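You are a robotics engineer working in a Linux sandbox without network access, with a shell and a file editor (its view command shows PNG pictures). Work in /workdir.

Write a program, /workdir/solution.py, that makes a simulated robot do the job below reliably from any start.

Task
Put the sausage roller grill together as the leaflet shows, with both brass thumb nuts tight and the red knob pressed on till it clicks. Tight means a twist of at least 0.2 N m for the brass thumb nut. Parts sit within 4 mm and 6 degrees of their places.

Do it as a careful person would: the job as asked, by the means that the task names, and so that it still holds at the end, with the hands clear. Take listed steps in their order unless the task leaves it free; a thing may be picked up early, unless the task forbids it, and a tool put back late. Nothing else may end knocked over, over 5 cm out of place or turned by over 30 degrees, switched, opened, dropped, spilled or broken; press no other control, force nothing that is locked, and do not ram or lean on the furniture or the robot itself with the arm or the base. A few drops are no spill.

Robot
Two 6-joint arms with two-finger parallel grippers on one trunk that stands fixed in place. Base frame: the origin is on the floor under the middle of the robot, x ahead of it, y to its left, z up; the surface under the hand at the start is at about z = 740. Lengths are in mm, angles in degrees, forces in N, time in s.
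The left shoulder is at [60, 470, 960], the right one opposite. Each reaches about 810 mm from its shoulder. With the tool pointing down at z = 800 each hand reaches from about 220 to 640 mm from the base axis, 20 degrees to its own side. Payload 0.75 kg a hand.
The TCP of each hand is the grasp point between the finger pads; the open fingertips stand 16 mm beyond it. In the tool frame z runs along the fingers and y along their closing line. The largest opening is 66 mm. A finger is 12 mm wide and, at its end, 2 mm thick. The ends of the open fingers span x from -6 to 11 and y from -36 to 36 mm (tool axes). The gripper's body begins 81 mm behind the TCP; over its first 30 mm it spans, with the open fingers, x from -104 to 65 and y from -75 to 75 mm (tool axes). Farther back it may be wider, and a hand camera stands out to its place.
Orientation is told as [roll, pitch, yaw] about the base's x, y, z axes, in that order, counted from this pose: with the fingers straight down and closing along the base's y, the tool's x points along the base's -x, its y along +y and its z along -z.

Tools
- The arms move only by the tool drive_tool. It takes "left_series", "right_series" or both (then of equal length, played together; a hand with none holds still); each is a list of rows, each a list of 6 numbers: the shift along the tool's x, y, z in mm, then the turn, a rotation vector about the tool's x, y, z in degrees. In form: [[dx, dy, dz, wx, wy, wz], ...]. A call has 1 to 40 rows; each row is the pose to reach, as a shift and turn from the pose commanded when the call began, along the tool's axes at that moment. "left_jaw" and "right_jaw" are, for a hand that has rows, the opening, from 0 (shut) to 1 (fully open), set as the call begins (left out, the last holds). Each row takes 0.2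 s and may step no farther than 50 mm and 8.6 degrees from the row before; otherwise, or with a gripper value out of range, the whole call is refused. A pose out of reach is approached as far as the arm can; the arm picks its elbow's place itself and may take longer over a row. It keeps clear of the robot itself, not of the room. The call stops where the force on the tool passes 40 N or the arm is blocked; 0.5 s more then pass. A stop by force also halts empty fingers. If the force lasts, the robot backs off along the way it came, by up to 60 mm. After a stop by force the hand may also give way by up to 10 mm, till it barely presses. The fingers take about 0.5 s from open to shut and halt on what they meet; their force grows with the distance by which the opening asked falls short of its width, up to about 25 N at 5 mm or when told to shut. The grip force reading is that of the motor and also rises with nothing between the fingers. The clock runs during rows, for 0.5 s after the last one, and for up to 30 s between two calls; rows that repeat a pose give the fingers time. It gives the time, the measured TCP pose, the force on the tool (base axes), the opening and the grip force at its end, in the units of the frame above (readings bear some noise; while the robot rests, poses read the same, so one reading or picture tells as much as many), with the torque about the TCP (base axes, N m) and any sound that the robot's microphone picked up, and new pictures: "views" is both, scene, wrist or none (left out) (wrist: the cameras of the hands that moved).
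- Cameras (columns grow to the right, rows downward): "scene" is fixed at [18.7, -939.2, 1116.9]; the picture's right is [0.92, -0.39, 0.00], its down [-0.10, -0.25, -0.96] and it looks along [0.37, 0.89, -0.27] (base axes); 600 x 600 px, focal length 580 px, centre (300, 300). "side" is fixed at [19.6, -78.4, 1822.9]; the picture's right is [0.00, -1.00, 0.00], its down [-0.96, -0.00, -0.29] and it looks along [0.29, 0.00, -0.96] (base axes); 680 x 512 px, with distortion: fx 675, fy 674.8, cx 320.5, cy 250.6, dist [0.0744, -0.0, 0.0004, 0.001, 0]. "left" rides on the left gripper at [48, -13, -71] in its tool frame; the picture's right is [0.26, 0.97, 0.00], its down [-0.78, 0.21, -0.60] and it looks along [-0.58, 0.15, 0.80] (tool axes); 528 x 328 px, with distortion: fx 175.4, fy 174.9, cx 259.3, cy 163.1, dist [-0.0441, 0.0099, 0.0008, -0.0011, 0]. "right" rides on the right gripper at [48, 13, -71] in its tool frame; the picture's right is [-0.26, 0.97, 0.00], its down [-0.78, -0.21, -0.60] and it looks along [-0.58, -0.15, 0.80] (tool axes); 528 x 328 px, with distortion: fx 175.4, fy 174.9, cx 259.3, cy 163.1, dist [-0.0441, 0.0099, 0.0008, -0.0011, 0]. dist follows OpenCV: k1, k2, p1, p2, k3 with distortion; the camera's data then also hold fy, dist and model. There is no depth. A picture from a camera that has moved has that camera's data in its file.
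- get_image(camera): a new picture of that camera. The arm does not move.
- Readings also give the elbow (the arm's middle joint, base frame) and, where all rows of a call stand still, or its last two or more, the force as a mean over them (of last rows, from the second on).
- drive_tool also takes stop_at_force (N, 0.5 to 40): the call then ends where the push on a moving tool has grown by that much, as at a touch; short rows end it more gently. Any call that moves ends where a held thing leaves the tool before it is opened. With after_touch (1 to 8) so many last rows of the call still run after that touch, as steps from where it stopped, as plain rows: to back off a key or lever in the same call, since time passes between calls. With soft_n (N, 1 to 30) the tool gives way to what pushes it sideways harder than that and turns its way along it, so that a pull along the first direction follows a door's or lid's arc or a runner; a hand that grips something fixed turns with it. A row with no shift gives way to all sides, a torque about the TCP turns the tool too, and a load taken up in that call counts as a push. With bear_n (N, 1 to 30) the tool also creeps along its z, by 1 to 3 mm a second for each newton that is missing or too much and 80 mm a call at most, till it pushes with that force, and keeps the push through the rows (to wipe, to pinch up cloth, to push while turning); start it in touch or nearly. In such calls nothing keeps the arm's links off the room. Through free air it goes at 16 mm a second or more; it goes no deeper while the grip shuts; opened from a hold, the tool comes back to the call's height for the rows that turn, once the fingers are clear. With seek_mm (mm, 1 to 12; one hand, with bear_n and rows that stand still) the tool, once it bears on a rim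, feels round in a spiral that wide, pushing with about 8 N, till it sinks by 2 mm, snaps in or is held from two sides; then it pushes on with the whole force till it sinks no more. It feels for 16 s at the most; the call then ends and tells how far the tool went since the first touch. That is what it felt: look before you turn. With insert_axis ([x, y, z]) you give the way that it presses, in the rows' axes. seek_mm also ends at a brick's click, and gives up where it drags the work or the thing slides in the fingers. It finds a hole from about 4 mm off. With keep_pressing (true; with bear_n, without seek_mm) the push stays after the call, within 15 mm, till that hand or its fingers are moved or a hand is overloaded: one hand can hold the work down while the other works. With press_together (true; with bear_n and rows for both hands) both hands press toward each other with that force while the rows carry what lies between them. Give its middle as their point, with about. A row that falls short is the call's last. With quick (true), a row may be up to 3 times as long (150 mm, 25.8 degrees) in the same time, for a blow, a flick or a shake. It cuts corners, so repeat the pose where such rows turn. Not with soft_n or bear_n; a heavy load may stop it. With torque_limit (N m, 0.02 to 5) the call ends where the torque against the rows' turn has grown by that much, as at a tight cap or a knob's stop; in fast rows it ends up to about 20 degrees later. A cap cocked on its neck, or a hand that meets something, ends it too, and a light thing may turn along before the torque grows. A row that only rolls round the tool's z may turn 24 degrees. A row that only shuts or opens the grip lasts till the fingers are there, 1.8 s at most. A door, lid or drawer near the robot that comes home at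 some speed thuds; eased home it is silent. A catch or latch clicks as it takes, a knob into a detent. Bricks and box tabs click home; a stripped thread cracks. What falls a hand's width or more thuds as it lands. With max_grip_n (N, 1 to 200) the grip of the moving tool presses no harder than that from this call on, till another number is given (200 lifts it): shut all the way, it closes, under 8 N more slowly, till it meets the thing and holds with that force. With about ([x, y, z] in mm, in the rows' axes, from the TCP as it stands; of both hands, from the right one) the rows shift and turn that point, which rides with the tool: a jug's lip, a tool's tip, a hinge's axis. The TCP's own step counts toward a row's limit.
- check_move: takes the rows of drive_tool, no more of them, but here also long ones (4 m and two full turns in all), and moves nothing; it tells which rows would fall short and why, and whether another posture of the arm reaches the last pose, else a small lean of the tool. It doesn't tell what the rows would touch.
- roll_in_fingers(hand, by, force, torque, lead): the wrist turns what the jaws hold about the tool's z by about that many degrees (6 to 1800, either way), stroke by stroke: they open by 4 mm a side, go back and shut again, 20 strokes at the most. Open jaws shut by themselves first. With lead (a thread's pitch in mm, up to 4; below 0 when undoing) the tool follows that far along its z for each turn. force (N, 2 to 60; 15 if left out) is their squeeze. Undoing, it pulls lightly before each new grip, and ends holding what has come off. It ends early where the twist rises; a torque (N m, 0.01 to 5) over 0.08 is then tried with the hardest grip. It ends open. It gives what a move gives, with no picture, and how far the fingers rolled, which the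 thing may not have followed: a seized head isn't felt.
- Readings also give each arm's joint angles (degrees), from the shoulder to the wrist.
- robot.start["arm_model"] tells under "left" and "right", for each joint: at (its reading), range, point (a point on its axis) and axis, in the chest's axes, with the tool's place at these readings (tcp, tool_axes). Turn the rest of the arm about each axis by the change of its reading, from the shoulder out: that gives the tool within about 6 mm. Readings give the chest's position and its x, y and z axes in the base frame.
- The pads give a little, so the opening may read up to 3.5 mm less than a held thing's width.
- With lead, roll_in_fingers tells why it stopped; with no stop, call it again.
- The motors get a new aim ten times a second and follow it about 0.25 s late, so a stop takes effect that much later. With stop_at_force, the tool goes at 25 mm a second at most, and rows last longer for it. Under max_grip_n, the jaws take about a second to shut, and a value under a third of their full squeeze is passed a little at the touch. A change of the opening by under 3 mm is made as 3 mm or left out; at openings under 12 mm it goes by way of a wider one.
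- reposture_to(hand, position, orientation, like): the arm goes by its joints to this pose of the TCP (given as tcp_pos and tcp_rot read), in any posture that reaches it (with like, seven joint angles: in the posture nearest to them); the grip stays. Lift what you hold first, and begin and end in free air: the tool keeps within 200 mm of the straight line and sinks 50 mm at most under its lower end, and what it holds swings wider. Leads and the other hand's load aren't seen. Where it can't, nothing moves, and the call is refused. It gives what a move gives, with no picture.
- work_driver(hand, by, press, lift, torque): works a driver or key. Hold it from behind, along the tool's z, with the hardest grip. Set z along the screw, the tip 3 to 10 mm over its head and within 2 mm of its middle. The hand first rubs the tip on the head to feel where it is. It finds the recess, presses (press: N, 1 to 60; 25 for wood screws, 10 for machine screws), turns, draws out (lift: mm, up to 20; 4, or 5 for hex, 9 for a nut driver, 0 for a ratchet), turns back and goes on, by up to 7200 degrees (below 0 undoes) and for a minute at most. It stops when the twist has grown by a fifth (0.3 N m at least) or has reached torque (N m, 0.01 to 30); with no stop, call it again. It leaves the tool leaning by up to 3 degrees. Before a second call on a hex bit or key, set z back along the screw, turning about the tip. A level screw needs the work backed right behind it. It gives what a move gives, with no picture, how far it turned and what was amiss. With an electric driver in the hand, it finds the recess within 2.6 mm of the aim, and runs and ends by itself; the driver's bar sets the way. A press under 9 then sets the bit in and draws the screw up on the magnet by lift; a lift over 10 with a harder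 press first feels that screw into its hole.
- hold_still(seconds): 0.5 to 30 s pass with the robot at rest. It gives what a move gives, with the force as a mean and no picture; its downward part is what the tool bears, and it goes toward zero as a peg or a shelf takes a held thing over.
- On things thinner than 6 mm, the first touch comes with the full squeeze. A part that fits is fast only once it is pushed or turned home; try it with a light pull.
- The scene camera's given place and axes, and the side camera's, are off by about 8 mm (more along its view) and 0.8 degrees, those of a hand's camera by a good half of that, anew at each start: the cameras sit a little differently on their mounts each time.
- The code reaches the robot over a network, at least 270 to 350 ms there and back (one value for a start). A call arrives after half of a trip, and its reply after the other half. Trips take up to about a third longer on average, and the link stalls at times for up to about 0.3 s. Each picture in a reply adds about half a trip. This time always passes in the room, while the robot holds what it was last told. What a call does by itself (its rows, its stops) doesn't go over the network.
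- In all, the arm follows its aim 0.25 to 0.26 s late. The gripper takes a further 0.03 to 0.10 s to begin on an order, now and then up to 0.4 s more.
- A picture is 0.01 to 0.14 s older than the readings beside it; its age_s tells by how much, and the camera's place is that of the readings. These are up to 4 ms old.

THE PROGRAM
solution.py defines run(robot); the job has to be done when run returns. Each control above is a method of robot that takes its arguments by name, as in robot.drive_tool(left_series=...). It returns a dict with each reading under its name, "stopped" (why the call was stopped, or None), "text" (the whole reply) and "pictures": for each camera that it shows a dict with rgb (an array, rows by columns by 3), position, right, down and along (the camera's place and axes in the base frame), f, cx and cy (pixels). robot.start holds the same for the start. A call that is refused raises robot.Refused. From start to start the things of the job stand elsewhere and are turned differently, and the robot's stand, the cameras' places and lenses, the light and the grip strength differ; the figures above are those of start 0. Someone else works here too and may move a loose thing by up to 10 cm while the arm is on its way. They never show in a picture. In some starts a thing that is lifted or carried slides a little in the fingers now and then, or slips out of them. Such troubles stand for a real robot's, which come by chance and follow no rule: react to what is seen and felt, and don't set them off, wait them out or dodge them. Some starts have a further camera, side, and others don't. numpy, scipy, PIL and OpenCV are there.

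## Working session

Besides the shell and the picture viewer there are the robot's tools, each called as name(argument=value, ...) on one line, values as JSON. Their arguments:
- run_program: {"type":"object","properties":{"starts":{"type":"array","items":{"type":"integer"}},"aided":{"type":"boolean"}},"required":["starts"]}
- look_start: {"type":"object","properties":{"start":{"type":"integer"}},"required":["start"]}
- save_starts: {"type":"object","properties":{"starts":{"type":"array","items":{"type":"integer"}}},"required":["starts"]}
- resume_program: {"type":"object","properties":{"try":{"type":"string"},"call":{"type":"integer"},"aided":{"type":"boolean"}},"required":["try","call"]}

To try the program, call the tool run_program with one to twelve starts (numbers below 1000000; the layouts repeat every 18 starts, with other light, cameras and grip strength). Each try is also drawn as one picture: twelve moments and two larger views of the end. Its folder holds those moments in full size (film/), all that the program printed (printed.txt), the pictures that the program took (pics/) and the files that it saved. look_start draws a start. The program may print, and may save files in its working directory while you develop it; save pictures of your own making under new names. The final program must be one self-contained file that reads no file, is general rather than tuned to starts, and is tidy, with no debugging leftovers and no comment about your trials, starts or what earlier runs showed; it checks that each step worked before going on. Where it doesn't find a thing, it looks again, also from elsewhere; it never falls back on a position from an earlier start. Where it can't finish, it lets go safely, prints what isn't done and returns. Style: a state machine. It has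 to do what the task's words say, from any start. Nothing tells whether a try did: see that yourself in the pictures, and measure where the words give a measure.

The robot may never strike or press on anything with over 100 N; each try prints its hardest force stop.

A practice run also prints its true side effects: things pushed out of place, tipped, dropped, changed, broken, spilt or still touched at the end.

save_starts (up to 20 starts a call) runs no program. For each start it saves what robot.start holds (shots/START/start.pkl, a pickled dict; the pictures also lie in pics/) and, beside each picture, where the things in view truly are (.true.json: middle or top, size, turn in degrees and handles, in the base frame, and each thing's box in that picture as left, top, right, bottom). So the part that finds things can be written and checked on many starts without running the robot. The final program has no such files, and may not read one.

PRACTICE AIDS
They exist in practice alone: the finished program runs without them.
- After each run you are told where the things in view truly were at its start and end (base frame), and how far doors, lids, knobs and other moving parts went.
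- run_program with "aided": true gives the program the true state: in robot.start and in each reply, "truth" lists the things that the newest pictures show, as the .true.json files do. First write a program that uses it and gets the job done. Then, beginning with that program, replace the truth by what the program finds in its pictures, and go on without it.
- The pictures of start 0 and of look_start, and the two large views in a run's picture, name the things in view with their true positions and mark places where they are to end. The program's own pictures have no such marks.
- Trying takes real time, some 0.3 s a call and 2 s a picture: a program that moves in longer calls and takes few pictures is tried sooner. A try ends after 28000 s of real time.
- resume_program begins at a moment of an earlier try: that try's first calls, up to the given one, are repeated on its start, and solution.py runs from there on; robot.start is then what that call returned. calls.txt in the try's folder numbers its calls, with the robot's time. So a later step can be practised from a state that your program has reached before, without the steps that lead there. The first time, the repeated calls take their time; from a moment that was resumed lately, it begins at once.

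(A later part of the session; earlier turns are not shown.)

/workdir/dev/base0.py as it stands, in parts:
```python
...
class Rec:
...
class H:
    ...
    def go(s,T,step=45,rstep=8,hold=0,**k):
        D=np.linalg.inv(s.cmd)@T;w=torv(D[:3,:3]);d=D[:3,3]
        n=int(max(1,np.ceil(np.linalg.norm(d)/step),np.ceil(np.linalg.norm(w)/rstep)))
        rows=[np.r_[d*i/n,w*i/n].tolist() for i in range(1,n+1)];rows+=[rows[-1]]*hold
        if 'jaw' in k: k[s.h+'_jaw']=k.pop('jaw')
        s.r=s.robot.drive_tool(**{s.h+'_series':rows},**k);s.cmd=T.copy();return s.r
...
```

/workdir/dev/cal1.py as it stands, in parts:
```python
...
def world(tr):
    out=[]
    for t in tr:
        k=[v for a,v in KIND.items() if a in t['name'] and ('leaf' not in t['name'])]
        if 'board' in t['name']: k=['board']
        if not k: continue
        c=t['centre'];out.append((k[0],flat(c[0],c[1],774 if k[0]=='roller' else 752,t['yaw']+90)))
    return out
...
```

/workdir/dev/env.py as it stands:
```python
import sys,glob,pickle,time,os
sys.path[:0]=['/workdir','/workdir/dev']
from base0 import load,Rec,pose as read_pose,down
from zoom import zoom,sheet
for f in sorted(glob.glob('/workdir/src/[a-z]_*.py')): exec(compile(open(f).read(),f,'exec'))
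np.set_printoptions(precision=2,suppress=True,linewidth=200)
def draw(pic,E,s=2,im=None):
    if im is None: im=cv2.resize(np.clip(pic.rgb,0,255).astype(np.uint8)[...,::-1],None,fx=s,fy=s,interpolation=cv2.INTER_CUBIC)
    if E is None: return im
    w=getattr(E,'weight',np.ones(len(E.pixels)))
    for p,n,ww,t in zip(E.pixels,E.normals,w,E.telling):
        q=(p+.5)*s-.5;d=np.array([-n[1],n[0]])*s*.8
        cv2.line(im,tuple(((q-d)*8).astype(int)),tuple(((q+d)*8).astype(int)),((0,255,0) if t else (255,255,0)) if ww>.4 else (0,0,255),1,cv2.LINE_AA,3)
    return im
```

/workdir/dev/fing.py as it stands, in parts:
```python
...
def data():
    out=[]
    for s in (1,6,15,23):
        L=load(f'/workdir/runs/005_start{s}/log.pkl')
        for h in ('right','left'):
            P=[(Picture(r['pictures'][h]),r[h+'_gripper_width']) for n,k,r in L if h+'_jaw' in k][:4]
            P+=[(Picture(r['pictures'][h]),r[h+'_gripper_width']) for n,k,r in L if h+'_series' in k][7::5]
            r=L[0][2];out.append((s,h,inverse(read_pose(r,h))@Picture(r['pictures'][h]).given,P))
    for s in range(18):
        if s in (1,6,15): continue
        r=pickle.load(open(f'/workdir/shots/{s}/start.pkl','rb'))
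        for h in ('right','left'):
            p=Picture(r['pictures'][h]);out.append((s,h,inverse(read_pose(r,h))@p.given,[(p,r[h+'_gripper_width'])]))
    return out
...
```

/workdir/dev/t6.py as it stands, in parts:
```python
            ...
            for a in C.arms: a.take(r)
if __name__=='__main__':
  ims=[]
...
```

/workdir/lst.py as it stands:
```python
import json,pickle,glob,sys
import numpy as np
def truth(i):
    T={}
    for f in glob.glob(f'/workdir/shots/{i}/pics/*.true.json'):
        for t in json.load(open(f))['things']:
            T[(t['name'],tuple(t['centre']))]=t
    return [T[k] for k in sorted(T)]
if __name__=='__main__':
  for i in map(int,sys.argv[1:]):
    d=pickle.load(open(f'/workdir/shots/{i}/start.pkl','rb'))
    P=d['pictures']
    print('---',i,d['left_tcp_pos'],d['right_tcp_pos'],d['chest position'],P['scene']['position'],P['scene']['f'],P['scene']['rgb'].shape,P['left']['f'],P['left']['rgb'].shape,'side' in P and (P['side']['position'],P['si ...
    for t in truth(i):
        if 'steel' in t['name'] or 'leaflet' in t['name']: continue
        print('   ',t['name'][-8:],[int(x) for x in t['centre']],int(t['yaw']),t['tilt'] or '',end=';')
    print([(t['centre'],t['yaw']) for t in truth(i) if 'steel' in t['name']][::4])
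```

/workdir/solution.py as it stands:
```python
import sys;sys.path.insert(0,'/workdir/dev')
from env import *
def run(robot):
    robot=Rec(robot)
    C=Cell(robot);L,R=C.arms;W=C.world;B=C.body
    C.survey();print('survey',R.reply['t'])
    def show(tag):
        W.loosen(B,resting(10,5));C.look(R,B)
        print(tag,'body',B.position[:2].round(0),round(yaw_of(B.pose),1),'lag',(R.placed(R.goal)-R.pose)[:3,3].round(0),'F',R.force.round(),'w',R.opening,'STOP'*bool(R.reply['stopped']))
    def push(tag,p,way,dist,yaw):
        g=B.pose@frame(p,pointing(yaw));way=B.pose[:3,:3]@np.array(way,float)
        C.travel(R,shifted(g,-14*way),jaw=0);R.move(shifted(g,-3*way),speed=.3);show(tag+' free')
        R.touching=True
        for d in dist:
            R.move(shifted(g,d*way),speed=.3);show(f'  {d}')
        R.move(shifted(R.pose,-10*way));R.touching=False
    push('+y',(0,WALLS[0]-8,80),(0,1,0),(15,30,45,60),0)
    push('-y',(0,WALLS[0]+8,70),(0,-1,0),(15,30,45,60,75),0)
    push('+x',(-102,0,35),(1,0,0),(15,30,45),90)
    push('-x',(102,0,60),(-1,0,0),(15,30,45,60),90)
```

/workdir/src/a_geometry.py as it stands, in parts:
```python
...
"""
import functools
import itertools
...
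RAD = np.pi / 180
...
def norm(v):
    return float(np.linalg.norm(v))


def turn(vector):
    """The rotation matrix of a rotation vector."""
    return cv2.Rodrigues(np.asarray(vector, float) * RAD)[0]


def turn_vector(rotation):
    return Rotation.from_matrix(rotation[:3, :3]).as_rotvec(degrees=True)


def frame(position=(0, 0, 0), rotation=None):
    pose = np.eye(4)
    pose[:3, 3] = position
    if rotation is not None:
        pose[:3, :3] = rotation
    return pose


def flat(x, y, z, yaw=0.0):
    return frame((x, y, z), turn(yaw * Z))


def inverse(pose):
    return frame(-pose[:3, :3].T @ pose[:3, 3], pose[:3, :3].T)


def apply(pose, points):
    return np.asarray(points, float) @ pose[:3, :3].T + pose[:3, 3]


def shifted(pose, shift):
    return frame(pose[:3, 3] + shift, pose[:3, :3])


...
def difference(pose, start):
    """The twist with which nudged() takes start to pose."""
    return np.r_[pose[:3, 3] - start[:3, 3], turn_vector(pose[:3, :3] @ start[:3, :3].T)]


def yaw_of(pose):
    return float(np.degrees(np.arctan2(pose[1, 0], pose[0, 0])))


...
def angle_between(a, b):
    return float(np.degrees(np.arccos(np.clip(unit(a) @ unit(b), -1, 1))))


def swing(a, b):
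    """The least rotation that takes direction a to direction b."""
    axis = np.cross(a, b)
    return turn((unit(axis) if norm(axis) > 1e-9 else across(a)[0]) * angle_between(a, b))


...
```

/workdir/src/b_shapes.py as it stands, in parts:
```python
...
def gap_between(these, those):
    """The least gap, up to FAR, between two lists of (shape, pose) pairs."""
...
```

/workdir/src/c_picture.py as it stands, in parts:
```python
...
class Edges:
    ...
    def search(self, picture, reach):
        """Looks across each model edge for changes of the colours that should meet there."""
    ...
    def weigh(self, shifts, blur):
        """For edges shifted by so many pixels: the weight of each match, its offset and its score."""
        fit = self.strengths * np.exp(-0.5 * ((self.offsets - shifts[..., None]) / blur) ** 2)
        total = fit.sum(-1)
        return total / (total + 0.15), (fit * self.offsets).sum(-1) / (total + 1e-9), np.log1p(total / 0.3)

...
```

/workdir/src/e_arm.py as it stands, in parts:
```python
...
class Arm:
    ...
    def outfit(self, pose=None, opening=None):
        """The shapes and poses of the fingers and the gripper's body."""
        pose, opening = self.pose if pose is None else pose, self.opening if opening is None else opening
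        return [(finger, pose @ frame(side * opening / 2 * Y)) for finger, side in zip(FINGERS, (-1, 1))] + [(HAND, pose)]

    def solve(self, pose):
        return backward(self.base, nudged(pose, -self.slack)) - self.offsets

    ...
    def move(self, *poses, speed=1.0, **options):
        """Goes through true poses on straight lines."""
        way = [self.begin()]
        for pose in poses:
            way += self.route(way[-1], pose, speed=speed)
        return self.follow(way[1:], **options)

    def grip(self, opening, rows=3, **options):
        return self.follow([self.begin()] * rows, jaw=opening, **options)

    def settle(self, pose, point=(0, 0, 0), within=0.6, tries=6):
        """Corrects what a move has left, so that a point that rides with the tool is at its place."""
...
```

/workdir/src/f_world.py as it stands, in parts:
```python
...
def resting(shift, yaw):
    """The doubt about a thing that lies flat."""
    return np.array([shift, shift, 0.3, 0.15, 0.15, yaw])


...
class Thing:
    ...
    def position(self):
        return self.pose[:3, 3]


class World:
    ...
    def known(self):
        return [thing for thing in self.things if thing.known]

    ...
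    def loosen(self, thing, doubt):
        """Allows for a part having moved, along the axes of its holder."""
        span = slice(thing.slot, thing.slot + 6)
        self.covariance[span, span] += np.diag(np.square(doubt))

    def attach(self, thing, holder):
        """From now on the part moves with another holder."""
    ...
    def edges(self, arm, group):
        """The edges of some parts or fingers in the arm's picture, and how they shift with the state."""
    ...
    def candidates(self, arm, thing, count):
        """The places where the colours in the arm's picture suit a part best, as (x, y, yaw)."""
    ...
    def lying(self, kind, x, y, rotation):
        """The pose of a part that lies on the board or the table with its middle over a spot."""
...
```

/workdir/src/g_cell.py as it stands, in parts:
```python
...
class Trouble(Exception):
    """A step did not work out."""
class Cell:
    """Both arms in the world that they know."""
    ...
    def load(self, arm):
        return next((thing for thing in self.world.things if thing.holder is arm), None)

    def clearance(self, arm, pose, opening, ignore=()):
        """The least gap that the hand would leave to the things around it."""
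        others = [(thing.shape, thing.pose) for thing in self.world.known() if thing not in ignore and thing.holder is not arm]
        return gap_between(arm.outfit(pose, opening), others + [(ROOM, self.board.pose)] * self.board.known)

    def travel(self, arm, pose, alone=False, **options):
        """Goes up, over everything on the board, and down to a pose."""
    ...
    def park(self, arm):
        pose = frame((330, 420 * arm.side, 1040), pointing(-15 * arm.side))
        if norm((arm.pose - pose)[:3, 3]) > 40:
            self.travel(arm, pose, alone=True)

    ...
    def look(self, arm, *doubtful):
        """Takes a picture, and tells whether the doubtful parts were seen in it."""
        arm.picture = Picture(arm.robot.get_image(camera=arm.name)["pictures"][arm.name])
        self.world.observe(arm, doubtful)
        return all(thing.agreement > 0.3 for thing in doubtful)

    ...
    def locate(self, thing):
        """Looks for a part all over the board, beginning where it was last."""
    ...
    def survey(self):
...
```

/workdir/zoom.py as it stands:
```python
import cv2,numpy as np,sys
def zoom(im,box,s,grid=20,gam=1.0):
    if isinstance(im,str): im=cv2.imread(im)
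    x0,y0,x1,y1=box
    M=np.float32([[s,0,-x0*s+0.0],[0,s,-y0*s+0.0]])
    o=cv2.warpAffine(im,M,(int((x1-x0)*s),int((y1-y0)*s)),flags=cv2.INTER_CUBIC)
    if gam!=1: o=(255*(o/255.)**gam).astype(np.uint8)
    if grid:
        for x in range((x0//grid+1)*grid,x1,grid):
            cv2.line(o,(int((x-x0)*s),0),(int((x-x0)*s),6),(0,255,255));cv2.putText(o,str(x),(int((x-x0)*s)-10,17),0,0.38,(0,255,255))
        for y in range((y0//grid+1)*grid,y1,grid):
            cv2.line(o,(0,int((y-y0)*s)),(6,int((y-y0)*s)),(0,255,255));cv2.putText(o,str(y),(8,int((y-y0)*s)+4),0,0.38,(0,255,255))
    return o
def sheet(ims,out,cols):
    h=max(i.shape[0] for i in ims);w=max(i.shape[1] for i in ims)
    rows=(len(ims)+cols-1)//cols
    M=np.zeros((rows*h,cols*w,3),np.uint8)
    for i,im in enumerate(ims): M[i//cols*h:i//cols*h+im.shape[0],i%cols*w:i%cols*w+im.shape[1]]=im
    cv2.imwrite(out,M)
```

```bash
cd /workdir && for r in runs/002_start1 runs/003_start5 runs/004_start5; do echo == $r; cat $r/solution.py | cut -c1-200 | head -40; cut -c1-160 $r/printed.txt | head -30; done
```

```text
== runs/002_start1
== runs/003_start5
import numpy as np, pickle, os, sys, time
from scipy.spatial.transform import Rotation as Rot
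R0=np.diag([-1.,1,-1])
def pose(r,h):
    T=np.eye(4);T[:3,:3]=Rot.from_euler('xyz',r[h+'_tcp_rot'],degrees=True).as_matrix()@R0;T[:3,3]=r[h+'_tcp_pos'];return T
def run(robot):
    print(os.getcwd(), sys.version, os.listdir('.'))
    print([k for k in robot.start], robot.start.get('truth'))
    def show(r,h='right'):
        print(r['t'],r[h+'_tcp_pos'],r[h+'_tcp_rot'],r[h+'_contact_force'],r[h+'_joint angles'],r['stopped'])
    show(robot.start)
    r=robot.drive_tool(right_series=[[0,0,0,0,0,0]]);show(r);print(r['text'])
    for d in (1,1,1,1,1,1,-1,-1,-1,-1,-1,-1):
        r=robot.drive_tool(right_series=[[d,0,0,0,0,0]]);show(r)
    print('y')
    for d in (1,1,1,1,1,1,-1,-1,-1,-1,-1,-1):
        r=robot.drive_tool(right_series=[[0,d,0,0,0,0]]);show(r)
    print('z')
    for d in (1,1,1,1,1,1,-1,-1,-1,-1,-1,-1):
        r=robot.drive_tool(right_series=[[0,0,d,0,0,0]]);show(r)
    print('big')
    r=robot.drive_tool(right_series=[[-40,0,0,0,0,0],[-80,0,0,0,0,0],[-120,0,0,0,0,0]]);show(r)
    r=robot.hold_still(seconds=1);show(r)
    r=robot.drive_tool(right_series=[[40,0,0,0,0,0],[80,0,0,0,0,0],[120,0,0,0,0,0]]);show(r)
    r=robot.hold_still(seconds=1);show(r)
    r=robot.reposture_to(hand='right',position=[400,-150,1000],orientation=[0,0,0]);show(r);print(r['text'])
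    r=robot.check_move(right_series=[[-400,0,0,0,0,0]]);print(r)
    r=robot.get_image(camera='right');print(r.keys(),r['text'])
/workdir/runs/003_start5 3.13.15 (main, Aug  5 2026, 12:25:43) [GCC 15.3.0] ['.link', 'solution.py', 'printed.txt', 'pics']
['stopped', 'text', 't', 'left_tcp_pos', 'left_tcp_rot', 'left_contact_force', 'left_ft_torque', 'left_gripper_width', 'left_finger_force', 'left_joint angles',
0.0 [278.5, -74.8, 1048.5] [-0.7, 0.3, 0.2] [-0.3, -0.4, 0.2] [61.1, 19.2, 0.0, 66.1, -0.1, 95.5, 60.8] None
0.9 [278.2, -74.7, 1048.5] [-0.6, 0.4, 0.3] [0.5, -0.2, -0.1] [61.1, 19.2, 0.0, 66.1, 0.0, 95.5, 60.8] None
t: 0.9
left_tcp_pos: [370.9, 191.4, 990.5]
left_tcp_rot: [0.6, 0.6, -0.1]
left_contact_force: [-2.6, 2.7, -1.4]
left_mean force: [-2.03, 1.65, -1.33]
left_ft_torque: [-0.05, -0.11, -0.01]
left_gripper_width: 65.9
left_finger_force: 0.0
left_joint angles: [41.9, 12.8, 0.0, 86.6, 0.0, 81.5, 41.7]
left_elbow: [153.0, 387.1, 1239.0]
right_tcp_pos: [278.2, -74.7, 1048.5]
right_tcp_rot: [-0.6, 0.4, 0.3]
right_contact_force: [0.5, -0.2, -0.1]
right_mean force: [-0.35, 0.46, -0.14]
right_ft_torque: [-0.02, -0.07, -0.01]
right_gripper_width: 65.9
right_finger_force: 0.1
right_joint angles: [61.1, 19.2, 0.0, 66.1, 0.0, 95.5, 60.8]
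right_elbow: [135.1, -334.1, 1224.1]
right joints allow a turn about the tool's z of: [110.0, -230.0]
chest position: [-0.1, 0.1, 959.9]
chest axes: [[1.0, 0.0, 0.0], [0.0, 1.0, 0.0], [0.0, 0.0, 1.0]]
2.0 [278.2, -74.7, 1048.5] [-0.6, 0.4, 0.2] [-0.9, 1.0, -0.7] [61.1, 19.2, 0.0, 66.1, 0.0, 95.5, 60.8] None
3.1 [278.2, -74.7, 1048.4] [-0.6, 0.4, 0.2] [2.8, 3.8, 3.1] [61.1, 19.2, 0.0, 66.1, 0.0, 95.5, 60.8] None
4.2 [277.4, -75.1, 1047.5] [-0.8, 0.5, 0.2] [2.2, 6.2, 3.4] [61.2, 19.2, 0.0, 66.3, 0.0, 95.5, 60.9] None
5.3 [277.0, -75.0, 1047.3] [-0.8, 0.5, 0.3] [2.9, 4.6, 2.9] [61.2, 19.2, 0.0, 66.3, 0.1, 95.5, 60.9] None
== runs/004_start5
import sys;sys.path.insert(0,'/workdir/dev')
from base0 import *
def run(robot):
    robot=Rec(robot)
    R=H(robot,'right');L=H(robot,'left')
    L.rep(mk([300,420,1050],down(0)))
    R.rep(mk([300,-420,1050],down(0)))
    robot.get_image(camera='scene');robot.get_image(camera='side')
    for p,yaw,tilt,az in [([420,-60,1000],0,0,0),([420,-60,940],0,0,0),([360,-130,915],0,0,0),([490,-130,915],0,10,30),([360,20,915],0,25,60),([470,20,915],0,35,50),
        ([400,-130,915],90,0,0),([400,-130,915],-90,0,0),([400,-170,860],0,0,0),([420,-60,880],0,0,0),([420,-60,880],90,0,0),([420,-60,880],-90,0,0),([420,-60,920],-90,0,0),([400,-230,900],90,0,0),([4
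        ([380,-295,820],0,0,0),([300,-320,810],0,0,0),([312,-415,815],0,0,0),([370,-437,800],0,0,0),([450,-370,900],0,0,0),([310,-60,960],0,0,0),([310,-60,860],0,30,0)]:
        R.go(mk(p,down(yaw,tilt,az)),hold=2,views='wrist');R.show()
    R.go(mk([310,-60,960],down(0)));R.go(mk([300,-420,1050],down(0)))
    for p,yaw,tilt,az in [([410,215,950],0,0,0),([410,215,850],0,0,0),([410,215,850],90,0,0),([410,160,830],-90,0,0),([410,130,900],-90,20,-90),([400,60,900],-90,30,-60)]:
        L.go(mk(p,down(yaw,tilt,az)),hold=2,views='wrist');L.show()
 8.0 [418.0, -60.8, 992.5] [-0.7, 0.5, 0.4] F [-9.9, -11.1, -4.5] w 65.9 0.1 
 9.9 [418.1, -60.7, 918.2] [-1.9, 1.5, 0.4] F [11.2, 12.8, 0.9] w 65.9 0.0 
 12.0 [355.2, -132.2, 899.4] [-1.6, 1.3, 0.3] F [7.5, 8.1, -0.8] w 65.9 0.1 
 14.1 [487.7, -134.3, 904.8] [4.3, -7.4, -0.5] F [-7.3, -6.2, 0.0] w 65.9 0.0 
 16.6 [355.0, 18.2, 895.3] [19.9, -11.0, -1.7] F [3.8, 6.1, -0.4] w 65.9 0.0 
 18.6 [467.7, 18.0, 903.9] [26.9, -20.6, -5.3] F [-5.9, -8.7, -0.4] w 65.9 0.0 
 22.5 [398.5, -131.9, 897.8] [1.5, 1.4, 89.7] F [5.5, 4.9, -3.1] w 65.9 0.0 
 28.5 [397.7, -132.2, 898.8] [-1.6, -1.4, -89.7] F [2.4, 2.0, -3.8] w 65.9 0.1 
 32.4 [395.9, -171.7, 846.5] [-1.3, 1.5, -0.3] F [6.3, 5.8, -1.7] w 65.9 0.1 
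 34.5 [436.1, -94.0, 863.9] [-3.4, 1.6, -1.4] F [-14.7, -24.0, -2.9] w 63.2 0.0 
 38.4 [417.7, -62.1, 871.8] [0.7, 1.0, 89.8] F [3.3, 4.1, 1.6] w 65.9 0.0 
 44.3 [407.6, -51.3, 870.3] [-0.9, -0.3, -69.8] F [2.5, 2.9, 0.1] w 65.9 0.1 stopped in row 25 (right hand): the arm was blocked (hand on something outside); th
 46.0 [406.1, -51.9, 897.5] [-1.9, -0.7, -69.5] F [1.2, 1.7, -3.5] w 65.9 0.0 
 52.1 [448.0, -216.8, 883.4] [1.5, 0.0, 110.1] F [8.1, 5.4, -2.0] w 65.9 0.1 
 54.6 [458.6, -234.7, 825.9] [-0.4, -39.9, 110.6] F [0.4, 0.4, 2.4] w 65.9 0.1 
 58.6 [454.8, -237.2, 944.5] [0.5, 0.2, 20.2] F [-7.0, -4.3, -0.8] w 65.9 0.0 
 61.0 [453.8, -283.5, 818.6] [0.4, -0.1, 20.1] F [0.7, 0.9, 2.8] w 65.9 0.0 
 62.9 [385.2, -336.6, 800.4] [0.4, 1.0, 20.2] F [6.7, 1.6, -4.1] w 65.9 0.0 
 65.0 [428.3, -420.2, 810.0] [0.6, 0.0, 20.1] F [-6.1, -1.1, 1.4] w 65.9 0.0 
 66.8 [490.2, -419.9, 793.8] [0.6, 0.1, 20.2] F [-6.1, -0.3, 1.9] w 65.9 0.0 
 69.0 [540.9, -329.7, 892.0] [0.7, 0.3, 20.4] F [-9.1, -3.5, -1.6] w 65.9 0.0 
 72.1 [301.9, -90.1, 952.4] [-0.3, 0.5, 20.5] F [-3.3, -4.0, -3.1] w 65.9 0.0 
 74.4 [306.4, -88.3, 860.0] [0.2, -30.1, 19.8] F [0.2, -0.2, 3.6] w 65.9 0.2 
 81.6 [404.4, 215.0, 942.6] [0.6, 1.0, -0.2] F [-6.1, 4.3, -1.2] w 65.9 0.0 
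 83.7 [406.9, 215.6, 846.1] [0.2, 0.4, -0.1] F [1.1, -0.9, 2.7] w 65.9 0.2 
 87.6 [405.8, 217.0, 843.8] [0.9, -0.5, 89.5] F [-3.3, 2.9, 0.9] w 65.9 0.0 
 93.7 [406.9, 163.7, 822.8] [-0.8, 0.4, -89.6] F [-5.6, 5.8, 0.9] w 65.9 0.1 
 95.8 [406.5, 131.8, 884.3] [-1.7, -18.5, -89.7] F [7.2, -6.1, -1.7] w 65.9 0.0 
 97.8 [397.6, 62.4, 887.6] [14.6, -24.7, -93.2] F [3.6, -3.6, 0.2] w 65.9 0.1 cat: runs/002_start1/solution.py: No such file or directory
cut: runs/002_start1/printed.txt: No such file or directory
```

```bash
cd /workdir
cat > src/h_plan.py <<'EOF'


# ---------------------------------------------------------------- choosing grips

Grip = collections.namedtuple("Grip", "pose width cost")
Stance = collections.namedtuple("Stance", "cost arm grip place")
STANDOFF = 45.0


def grips_at(kind, point, closing, width, depth, leans, cost=0.0, pad=PAD_MIDDLE, signs=(1, -1)):
    """Grips from above on a point of a part, leaning about the closing line, with the tips a depth below it."""
    for lean, sign in itertools.product(leans, signs):
        approach = turn(lean * closing) @ -Z
        rotation = np.c_[np.cross(sign * closing, approach), sign * closing, approach]
        beyond = min(depth, (depth - 5 * abs(np.sin(lean * RAD))) / max(np.cos(lean * RAD), 0.1))
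        pose = frame(point - rotation @ (pad, 0, FINGERTIP - beyond), rotation)
        if gap_between([(HAND, pose)], [(SHAPES[kind], np.eye(4))]) > 5:
            yield Grip(pose, width, cost)


def spins(axis, step):
    return [frame(rotation=turn(angle * axis)) for angle in range(0, 360, step)]


GRIPS = {"pan": list(grips_at("pan", np.array([-104.7, 0, 11]), X, 26.1, 7, range(-40, 41, 5))),
         "roller": [grip for s in (0, -10, 10, -20, 20) for grip in
                    grips_at("roller", s * Y, X, 25, 7, range(-40, 41, 10), (s / 14) ** 2, signs=(1,))],
         "bar": [grip for s in (0, -25, 25, -50, 50) for grip in
                 grips_at("bar", np.array([s, 0, 7]), Y, 15.4, 5.5, range(-40, 41, 10), (s / 45) ** 2, signs=(1,))],
         "nut": list(grips_at("nut", 11.5 * Z, Y, 26, 7.5, range(-130, 131, 5), pad=0, signs=(1,))),
         "knob": list(grips_at("knob", 15 * Z, Y, 35, 8, range(-130, 131, 5), pad=1, signs=(1,)))}
SYMMETRIES = {"pan": [np.eye(4)], "bar": spins(Z, 180), "nut": spins(Z, 15), "knob": spins(Z, 15),
              "roller": [flip @ spin for flip in spins(Z, 180) for spin in spins(Y, 10)]}


def effort(arm, *poses, steepest=62):
    """How awkward the first pose is for an arm; infinite where it cannot take them all."""
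    tilt = angle_between(poses[0][:3, 2], -Z)
    if tilt > steepest or norm(apply(poses[0], -HAND_LENGTH * Z) - arm.shoulder[:3, 3]) > UPPER_ARM + FOREARM + 10:
        return np.inf
    joints = np.array([arm.solve(pose) for pose in poses])
    margins = np.minimum(joints - JOINT_RANGE[:, 0], JOINT_RANGE[:, 1] - joints).min(0)
    if margins.min() < 4 or np.ptp(joints, axis=0).max() > 50:
        return np.inf
    return (tilt / 22) ** 2 + (np.maximum(0, 20 - margins) ** 2).sum() / 100 + abs(joints[0, 5]) / 400


class Planner:
    """Finds the grips, and the changes of grip, that take a part from where it is to its place."""

    def __init__(self, cell):
        self.cell = cell

    def stance(self, arm, thing, grip, pose, lift, spare):
        """The best way for an arm to have a grip on a part at a pose, with room to lift it and to come and go."""
        ranked = []
        for symmetry in SYMMETRIES[thing.kind]:
            tool = pose @ symmetry @ grip.pose
            ranked.append((effort(arm, tool, shifted(tool, lift * Z), tool @ frame(-STANDOFF * Z)), pose @ symmetry))
        best = Stance(np.inf, arm, grip, None)
        for cost, place in sorted(ranked, key=lambda entry: entry[0]):
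            if cost >= best.cost:
                break
            tool = place @ grip.pose
            gap = self.cell.clearance(arm, tool, grip.width + spare, [thing])
            if gap > -0.5 and cost + max(0, 5 - gap) ** 2 / 12 < best.cost:
                if all(self.cell.clearance(arm, way, grip.width + spare, [thing]) > min(gap, 3) - 1
                       for way in (tool @ frame(-10 * Z), tool @ frame(-28 * Z), shifted(tool, lift / 2 * Z))):
                    best = Stance(cost + max(0, 5 - gap) ** 2 / 12, arm, grip, place)
        return best

    def stances(self, thing, pose, lift, spare):
        found = [self.stance(arm, thing, grip, pose, lift, spare) for arm in self.cell.arms for grip in GRIPS[thing.kind]]
        return [stance for stance in found if stance.place is not None]

    def meeting(self, thing, giver, taker):
        """Poses of the part as each hand holds it, for passing it from one to the other in the air."""
        give, take = giver.grip, taker.grip
        apart = []
        for symmetry in SYMMETRIES[thing.kind]:
            other = symmetry @ take.pose
            if norm(apply(give.pose, 9 * Z) - apply(other, 9 * Z)) > 24 and give.pose[:3, 2] @ other[:3, 2] > -0.5:
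                gap = gap_between(giver.arm.outfit(give.pose, give.width + 14), taker.arm.outfit(other, take.width + 24))
                if gap > 7:
                    apart.append((max(0, 14 - gap) / 5, symmetry))
        best = (np.inf, None, None)
        rolls = range(-60, 61, 15) if thing.kind == "roller" else (0,)
        for x, yaw, roll in itertools.product((340, 400), range(0, 360, 20), rolls if apart else ()):
            place = frame((x, 0, TRAVEL_FLOOR + 30), turn(yaw * Z) @ turn(roll * Y))
            first = effort(giver.arm, place @ give.pose, place @ give.pose @ frame(-80 * Z), steepest=75)
            for cost, symmetry in apart if first < best[0] else ():
                tool = place @ symmetry @ take.pose
                if tool[1, 2] * taker.arm.side < (place @ give.pose)[1, 2] * taker.arm.side - 0.4:
                    cost += first + effort(taker.arm, tool, tool @ frame(-80 * Z), steepest=75)
                    best = min(best, (cost, place, place @ symmetry), key=lambda entry: entry[0])
        return best[1:]

    def free_spots(self, thing, arms):
        """Upright poses on the board, clear of everything, those nearest to some arms first."""
        board = self.cell.board
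        others = [(other.shape, other.pose) for other in self.cell.world.known() if other not in (thing, board)]
        spots = [board.pose @ frame((x, y, 0)) for x in range(-138, 140, 18) for y in range(-414, 415, 23)]
        spots.sort(key=lambda spot: max(norm(spot[:3, 3] - arm.shoulder[:3, 3]) for arm in arms) + 0.3 * norm(spot[:3, 3] - thing.position))
        return itertools.islice((spot for spot in spots if gap_between([(thing.shape, spot)], others) > 15), 0, 24, 2)

    def plan(self, thing, goal, lift, spare):
        """The stance for picking a part up, and the stances that follow it, in pairs that share a grip."""
        picks, places = self.stances(thing, thing.pose, 30, 14), self.stances(thing, goal, lift, spare)
        upright = thing.kind not in ("nut", "knob") or thing.pose[2, 2] > 0.95

        def cost(pick, place):
            direct = pick.arm is place.arm and pick.grip is place.grip and upright
            return 0.5 * pick.cost + place.cost + place.grip.cost + (0 if direct else 3 + 0.7 * pick.grip.cost), direct

        stances = {}
        for (_, direct), pick, place in sorted(((cost(*pair), *pair) for pair in itertools.product(picks, places)), key=lambda e: e[0])[:400]:
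            if direct:
                return [pick, place]
            if thing.kind in ("roller", "bar") and pick.arm is not place.arm:
                give, take = self.meeting(thing, pick, place)
                if give is not None:
                    return [pick, pick._replace(place=give), place._replace(place=take), place]
            elif thing.kind in ("nut", "knob"):
                for spot in self.free_spots(thing, (pick.arm, place.arm)):
                    pair = [self.stance(stance.arm, thing, stance.grip, spot, 30, 14) for stance in (pick, place)]
                    if all(stance.place is not None for stance in pair):
                        return [pick, *pair, place]
        raise Trouble(f"no way was found to bring the {thing.kind} to its place")
EOF
sed -i 's/^import functools/import collections\nimport functools/' src/a_geometry.py
cat > dev/t7.py <<'EOF'
# offline planning on true layouts
from env import *
from lst import truth
def fake(s):
    class R: start=pickle.load(open(f'/workdir/shots/{s}/start.pkl','rb'))
    C=Cell(R);W=C.world;tr=truth(s);used=set()
    for t in W.things:
        c=[x for x in tr if {'roller':'steel'}.get(t.kind,t.kind) in x['name'] and id(x) not in used][0];used.add(id(c))
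        P=flat(*c['centre'][:2],752,c['yaw']+90)
        if t.kind=='pan': P=P@frame(11.8*X)
        if t.kind=='roller': P=P@frame(21.5*Z)
        if t.kind=='nut' and c['tilt']: P=W.lying('nut',*c['centre'][:2],turn({2:-60,3:-90,7:0,16:-90}[s]*Z)@turn(c['tilt']*X))
        W.put(t,P,np.ones(6))
    return C
def desc(st):
    T=st.place@st.grip.pose
    return f"{st.arm.name[0]}{angle_between(T[:3,2],-Z):.0f}"
if __name__=='__main__':
  for s in map(int,sys.argv[1:]):
    C=fake(s);W=C.world;P=Planner(C);B=C.body.pose;out=f'{s}:';t0=time.time()
    slots=sorted(SLOTS,key=lambda x:-x*np.sign(B[:2,0]@(1,.5)))
    jobs=[(W.all('pan')[0],(-1,32.5,46),70,6)]+[(r,(x,32.5,83.5),42,4) for r,x in zip(W.all('roller'),slots)]+[(b,(0,y,108),32,8) for b,y in zip(W.all('bar'),WALLS)]+[(b,(-90,y,118.5),22,8) for b,y in zip(W.all('nut'),WALLS)]+[(W.all('knob')[0],(-45.3,-95,61),22,8)]
    for t,g,lift,spare in jobs:
        try: out+=f' {t.kind[:2]}:'+'>'.join(map(desc,P.plan(t,B@frame(g),lift,spare)))
        except Trouble: out+=f' {t.kind[:2]}:NONE'
        W.put(t,B@frame(g),np.ones(6))
    print(out,round(time.time()-t0),flush=True)
EOF
cd dev; export OMP_NUM_THREADS=1 OPENBLAS_NUM_THREADS=1; (timeout 500 python3 t7.py 0 1 2 3 4 5 6 7 8 > ../tmp/o1 2>&1 & timeout 500 python3 t7.py 9 10 11 12 13 14 15 16 17 > ../tmp/o2 2>&1; wait); cat ../tmp/o1 ../tmp/o2
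```

```text
0: pa:NONE ro:l10>l14 ro:l30>l30 ro:l20>l48>r46>r14 ro:l20>l48>r46>r14 ro:l20>l48>r46>r14 ba:r0>r0 ba:r10>r10 nu:r10>r10 nu:r30>r30 kn:r0>r0 24
1: pa:r5>r5 ro:l20>l44 ro:l20>l36 ro:l20>l28 ro:l20>l28 ro:l22>l22 ba:r10>r10 ba:NONE nu:r0>r0 nu:r20>r20 kn:r0>r0 18
2: pa:r0>r0 ro:r36>r30 ro:l20>l36 ro:l20>l36 ro:l20>l28 ro:l22>l22 ba:r0>r0 ba:r20>r20 nu:r14>r45>r0>r0 nu:r5>r5 kn:r0>r0 20
3: pa:r0>r0 ro:l20>l36 ro:l20>l28 ro:l10>l22 ro:l10>l22 ro:l14>l14 ba:r0>r0 ba:NONE nu:r30>r60>r0>r0 nu:r15>r15 kn:r0>r0 43
4: pa:r0>r0 ro:r36>r30 ro:l20>l36 ro:l20>l28 ro:l20>l28 ro:l14>l22 ba:r0>r0 ba:r20>r20 nu:r0>r0 nu:r5>r5 kn:r0>r0 20
5: pa:r0>r0 ro:l20>l28 ro:l10>l22 ro:l10>l14 ro:l0>l20 ro:l0>l10 ba:r0>r0 ba:NONE nu:r0>r0 nu:r10>r10 kn:r0>r0 23
6: pa:r0>r0 ro:l20>l36 ro:l20>l28 ro:l10>l22 ro:l10>l22 ro:l14>l14 ba:r0>r0 ba:NONE nu:r5>r5 nu:r15>r15 kn:r0>r0 21
7: pa:r5>r5 ro:l20>l44 ro:l20>l36 ro:l20>l28 ro:l20>l28 ro:l22>l22 ba:r10>r10 ba:r20>r20>l20>l20 nu:r30>r60>r0>r0 nu:r20>r20 kn:r0>r0 46
8: pa:r0>r0 ro:r36>r30 ro:l20>l36 ro:l20>l28 ro:l20>l28 ro:l14>l22 ba:r0>r0 ba:r20>r20 nu:r0>r0 nu:r10>r10 kn:r0>r0 19
9: pa:r10>r10 ro:l20>l36 ro:l10>l31 ro:l10>l22 ro:l10>l22 ro:l20>l20 ba:r10>r10 ba:NONE nu:r0>r0 nu:l25>l25 kn:r0>r0 19
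10: pa:NONE ro:l20>l48>r46>r14 ro:l20>l48>r46>r14 ro:l20>l48>r46>r14 ro:l22>l48>r46>r14 ro:l28>l48>r46>r14 ba:r20>r20 ba:r0>r0 nu:r40>r40 nu:r10>r10 kn:r0>r0>l40>l40 18
11: pa:r0>r0 ro:l0>l10 ro:l20>l48>r46>r22 ro:l20>l48>r46>r14 ro:l20>l48>r46>r14 ro:l20>l48>r46>r14 ba:r20>r20 ba:r0>r0 nu:r10>r10 nu:r0>r0 kn:NONE 25
12: pa:r0>r0 ro:l22>l22 ro:l10>l22 ro:l10>l14 ro:l0>l20 ro:l0>l10 ba:r0>r0 ba:r20>r20 nu:r0>r0 nu:r10>r10 kn:r0>r0 23
13: pa:r0>r0 ro:l20>l36 ro:l20>l28 ro:l20>l28 ro:l10>l22 ro:l14>l22 ba:r0>r0 ba:r20>r20 nu:r0>r0 nu:r5>r5 kn:r0>r0 21
14: pa:r0>r0 ro:l10>l14 ro:l20>l48>r46>r14 ro:l20>l48>r46>r22 ro:l20>l48>r46>r14 ro:l22>l48>r46>r14 ba:r20>r20 ba:r0>r0 nu:r5>r5 nu:r0>r0 kn:NONE 21
15: pa:r0>r0 ro:r36>r30 ro:l20>l36 ro:l20>l36 ro:l20>l28 ro:l22>l22 ba:r0>r0 ba:r20>r20 nu:r0>r0 nu:r5>r5 kn:r0>r0 20
16: pa:r0>r0 ro:r28>r22 ro:l20>l48>r46>r14 ro:l20>l48>r46>r14 ro:l22>l48>r46>r14 ro:l28>l48>r46>r14 ba:r0>r0 ba:r20>r20 nu:r9>r50>r0>r0 nu:r5>r5 kn:r0>r0 17
17: pa:NONE ro:l10>l14 ro:l0>l10 ro:l0>l10 ro:l0>l10 ro:l0>l10 ba:r20>r20 ba:NONE nu:r5>r5 nu:r0>r0>l0>l0 kn:r0>r0 22
```

```bash
cd /workdir && cat > src/i_handling.py <<'EOF'


# ---------------------------------------------------------------- picking up, passing on and putting down

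IN_HAND = np.array([1.0, 0.3, 1.0, 0.7, 2.0, 0.7])


class Handler(Cell):
    """Takes parts up and brings them over their places."""

    def close_in(self, thing, stance):
        """From the standoff: brings the open fingers round a part and shuts them on it."""
        arm, grip = stance.arm, stance.grip
        arm.move(thing.pose @ grip.pose @ frame(-14 * Z), speed=0.5)
        self.look(arm)
        arm.move(thing.pose @ grip.pose, speed=0.15)
        arm.settle(thing.pose @ grip.pose, within=0.9, tries=3)
        tool = inverse(thing.pose) @ arm.pose
        arm.grip(0, rows=4)
        if not -4 < arm.opening - grip.width < 2.5:
            arm.grip(grip.width + 14)
            raise Trouble(f"the grip on the {thing.kind} missed")
        closing = grip.pose[:3, 1]
        tool = frame(tool[:3, 3] - closing * (closing @ (tool - grip.pose)[:3, 3]), swing(tool[:3, 1], closing) @ tool[:3, :3])
        self.world.put(thing, inverse(tool), IN_HAND, arm)

    def pick(self, thing, stance):
        """Takes a part up. Gives False where it lies elsewhere by now."""
        arm, grip = stance.arm, stance.grip
        thing.local = thing.local @ inverse(thing.pose) @ stance.place
        self.travel(arm, stance.place @ grip.pose @ frame(-STANDOFF * Z), jaw=grip.width + 14)
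        self.world.loosen(thing, resting(1.5, 1))
        if not self.look(arm, thing):
            self.locate(thing)
            return False
        self.close_in(thing, stance)
        arm.move(shifted(arm.pose, 30 * Z), speed=0.4)
        self.check_load(arm, thing)
        return True

    def check_load(self, arm, thing):
        self.world.loosen(thing, IN_HAND * [1, 0, 1, 0.5, 1, 0.5])
        self.look(arm, thing)

    def let_go(self, arm, thing, spare, holder=None):
        """Opens the fingers a little and draws them back."""
        arm.grip(arm.opening + spare)
        self.world.attach(thing, holder)
        arm.touching = False
        arm.move(arm.pose @ frame(-STANDOFF * Z), speed=0.5)

    def hand_over(self, thing, give, take):
        giver, taker = give.arm, take.arm
        held, wanted = give.place @ inverse(thing.local), take.place @ take.grip.pose
        self.travel(taker, shifted(wanted @ frame(-80 * Z), 90 * taker.side * Y), alone=True, jaw=take.grip.width + 24)
        self.travel(giver, shifted(held, 70 * giver.side * Y), alone=True)
        giver.move(held)
        self.check_load(giver, thing)
        thing.local = thing.local @ inverse(give.place) @ take.place
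        taker.move(thing.pose @ take.grip.pose @ frame(-80 * Z), thing.pose @ take.grip.pose @ frame(-STANDOFF * Z))
        if not self.look(taker, thing):
            raise Trouble(f"the {thing.kind} was not seen in the other hand")
        self.close_in(thing, take)
        giver.grip(give.grip.width + 16)
        giver.move(giver.pose @ frame(-70 * Z), shifted(giver.pose @ frame(-80 * Z), 90 * giver.side * Y))
        self.check_load(taker, thing)
        self.park(giver)

    def put_down(self, thing, stance):
        arm = stance.arm
        self.travel(arm, shifted(stance.place, 25 * Z) @ inverse(thing.local))
        self.check_load(arm, thing)
        arm.move(shifted(stance.place, -1 * Z) @ inverse(thing.local), speed=0.15)
        arm.settle(stance.place @ inverse(thing.local), within=1.0, tries=2)
        self.let_go(arm, thing, 12)
        self.world.put(thing, frame(np.r_[thing.position[:2], BOARD_TOP], stance.place[:3, :3]), resting(3, 2))
        if not self.look(arm, thing):
            self.locate(thing)

    def fetch(self, thing, goal, lift, spare):
        """Gets a part into a hand that can bring it to a goal on the body, and gives that stance."""
        for _ in range(6):
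            pick, *changes, place = Planner(self).plan(thing, self.body.pose @ goal, lift, spare)
            log('plan', thing.kind, [(s.arm.name[0], round(angle_between((s.place @ s.grip.pose)[:3, 2], -Z)), s.grip.pose[:3, 3].round().tolist()) for s in (pick, *changes, place)])
            if not self.pick(thing, pick):
                continue
            if changes and changes[0].place[2, 3] < TRAVEL_FLOOR:
                self.put_down(thing, changes[0])
                continue
            if changes:
                self.hand_over(thing, *changes)
            return place._replace(place=inverse(self.body.pose) @ place.place)
        raise Trouble(f"the {thing.kind} could not be fetched")

    def tool_for(self, thing, place, shift=(0, 0, 0)):
        """The pose of the tool that has the part in it at a place on the body, but for a shift."""
        return self.body.pose @ shifted(place, shift) @ inverse(thing.local)

    def miss(self, thing, place, point=(0, 0, 0)):
        """How far a point of the part is from where it belongs, in the body's axes."""
        return apply(inverse(self.body.pose) @ thing.pose, point) - apply(place, point)

    def steer(self, thing, place, shift, point=(0, 0, 0), within=0.5):
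        """Brings the held part to a pose over its place, by sight."""
        arm = thing.holder
        for _ in range(4):
            self.look(arm)
            miss = self.miss(thing, place, point) - shift
            log('  steer', miss.round(1), turn_vector(inverse(self.body.pose)@thing.pose@inverse(place)).round(1), f'{thing.agreement:.2f}/{thing.seen:.0f} {self.body.agreement:.2f}/{self.body.seen:.0f}')
            if norm(miss * [1, 1, 0.3]) < within:
                return
            arm.settle(self.tool_for(thing, place, shift), apply(thing.local, point), within)
EOF
cat >> dev/env.py <<'EOF'
def log(*a): print(*a,flush=True)
SHOTS=[]
def snap(C,A,tag='',s=1.0):
    W=C.world;E,_=W.edges(A,W.known());E.search(A.picture,4);E.weight=E.weigh(np.zeros(len(E.points)),1.)[0]
    im=draw(A.picture,E,s);cv2.putText(im,tag,(4,int(320*s)),0,.5,(0,255,255));SHOTS.append(im)
    for i in range(0,len(SHOTS),9): sheet(SHOTS[i:i+9],f'sheet{i//9}.png',3)
EOF
cat > solution.py <<'EOF'
import sys;sys.path.insert(0,'/workdir/dev')
from env import *
def run(robot):
    robot=Rec(robot)
    C=Handler(robot);L,R=C.arms;W=C.world;B=C.body
    C.survey();print('survey',R.reply['t'])
    for t,x in zip(W.all('roller')[:3],(66,33,0)):
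        st=C.fetch(t,frame((x,32.5,83.5)),42,4);A=st.arm;print('local',difference(inverse(t.local),st.grip.pose).round(1),A.opening)
        C.travel(A,C.tool_for(t,st.place,(0,0,42)));C.check_load(A,t)
        C.steer(t,st.place,(0,0,40));snap(C,A,'hover')
        for h in (22,0):
            A.move(C.tool_for(t,st.place,(0,0,h)),speed=.12);a=C.miss(t,st.place);C.check_load(A,t);print('  low',h,a.round(1),C.miss(t,st.place).round(1),turn_vector(inverse(B.pose)@t.pose@inverse(st.place)).round(1),A.force.round())
        snap(C,A,'low')
        C.let_go(A,t,4,B);W.put(t,st.place,(1,1,2,1,1,1),B);C.look(A,t);print('  end',C.miss(t,st.place).round(1),t.agreement,A.reply['t']);snap(C,A,'end')
EOF
```

```text
(no output)
```

run_program(starts=[16])

```text
start 16: the program crashed; ended at 14 s after 7 calls; force stops 0; side effects: none; picture: runs/015_start16/film.png
truly, at the start (base frame, mm): roller grill body middle [534.0, -161.0, 818.0], turned -93.0 degrees; grease pan middle [548.0, -395.0, 762.0], turned -90.0 degrees; steel roller middle [395.0, 115.0, 774.0], turned -90.0 degrees; steel roller middle [453.0, 115.0, 774.0], turned -90.0 degrees; steel roller middle [511.0, 115.0, 774.0], turned -90.0 degrees; steel roller middle [569.0, 115.0, 774.0], turned -90.0 degrees; steel roller middle [627.0, 115.0, 774.0], turned -90.0 degrees; black keeper bar middle [550.0, -512.0, 757.0], turned -90.0 degrees; black keeper bar middle [550.0, -562.0, 757.0], turned -90.0 degrees; brass thumb nut middle [341.0, -169.0, 752.0], turned -151.0 degrees; brass thumb nut middle [376.0, -427.0, 760.0], turned -146.0 degrees; red heat knob middle [365.0, -501.0, 763.0], turned 44.0 degrees; roller cradle middle [510.0, 115.0, 764.0], turned -90.0 degrees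; blue prep board middle [510.0, -160.0, 746.0], turned -90.0 degrees
truly, at the end (base frame, mm): roller grill body middle [534.0, -161.0, 818.0], turned -93.0 degrees; grease pan middle [548.0, -395.0, 762.0], turned -90.0 degrees; steel roller middle [395.0, 115.0, 774.0], turned -90.0 degrees; steel roller middle [453.0, 115.0, 774.0], turned -90.0 degrees; steel roller middle [511.0, 115.0, 774.0], turned -90.0 degrees; steel roller middle [569.0, 115.0, 774.0], turned -90.0 degrees; steel roller middle [627.0, 115.0, 774.0], turned -90.0 degrees; black keeper bar middle [550.0, -512.0, 757.0], turned -90.0 degrees; black keeper bar middle [550.0, -562.0, 757.0], turned -90.0 degrees; brass thumb nut middle [341.0, -169.0, 752.0], turned -151.0 degrees; brass thumb nut middle [376.0, -427.0, 760.0], turned -146.0 degrees; red heat knob middle [365.0, -501.0, 763.0], turned 44.0 degrees; roller cradle middle [510.0, 115.0, 764.0], turned -90.0 degrees; blue prep board middle [510.0, -160.0, 746.0], turned -90.0 degrees
Traceback (most recent call last):
  File "solution.py", line 6, in run
    C.survey();print('survey',R.reply['t'])
    ~~~~~~~~^^
  File "/workdir/src/g_cell.py", line 106, in survey
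    raise Trouble(f"the {thing.kind} was not made out")
env.Trouble: the body was not made out
```

```bash
cd /workdir/dev && cat >> env.py <<'EOF'
class Done(Exception): pass
class Replay:
    """replays a log; raises Done at its end or at call `upto`"""
    Refused=type('Refused',(Exception,),{})
    def __init__(s,run,upto=10**9): s.L=load(glob.glob(f'/workdir/runs/{run}*/log.pkl')[0]);s.start=s.L[0][2];s.i=0;s.upto=upto
    def __getattr__(s,n):
        def f(**k):
            s.i+=1
            if s.i>=min(len(s.L),s.upto+1) or s.L[s.i][0]!=n: raise Done(f'{s.i} {n}')
            return s.L[s.i][2]
        return f
EOF
cat > t8.py <<'EOF'
from env import *
C=Cell(Replay('015'));W=C.world
f0=W.find
def f(a,t):
    c=W.candidates(a,t,3) if not t.known else None
    r=f0(a,t);print(a.name,t.kind,r,t.position,yaw_of(t.pose),t.agreement,t.seen,np.array(c));snap(C,a);return r
W.find=f
os.chdir('../tmp')
try: C.survey()
except Exception as e: print(e)
EOF
python3 t8.py
```

```text
right board True [ 506.77 -134.14  751.99] 1.7181463175665928 0.6631756855206894 180.75 [[   0.49  512.   -136.      2.  ]
 [   0.47  520.    -44.      0.  ]
 [   0.46  512.    -96.      2.  ]]
left body True [521.6  115.85 752.  ] 89.51842528488243 0.571876816386383 166.75 [[  0.46 532.   100.     6.  ]
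 [  0.48 492.    96.    84.  ]
 [  0.45 492.   164.    84.  ]]
left body False [522.69 112.62 752.  ] 89.49068662636694 0.21275927364232722 138.25 None
the body was not made out
```

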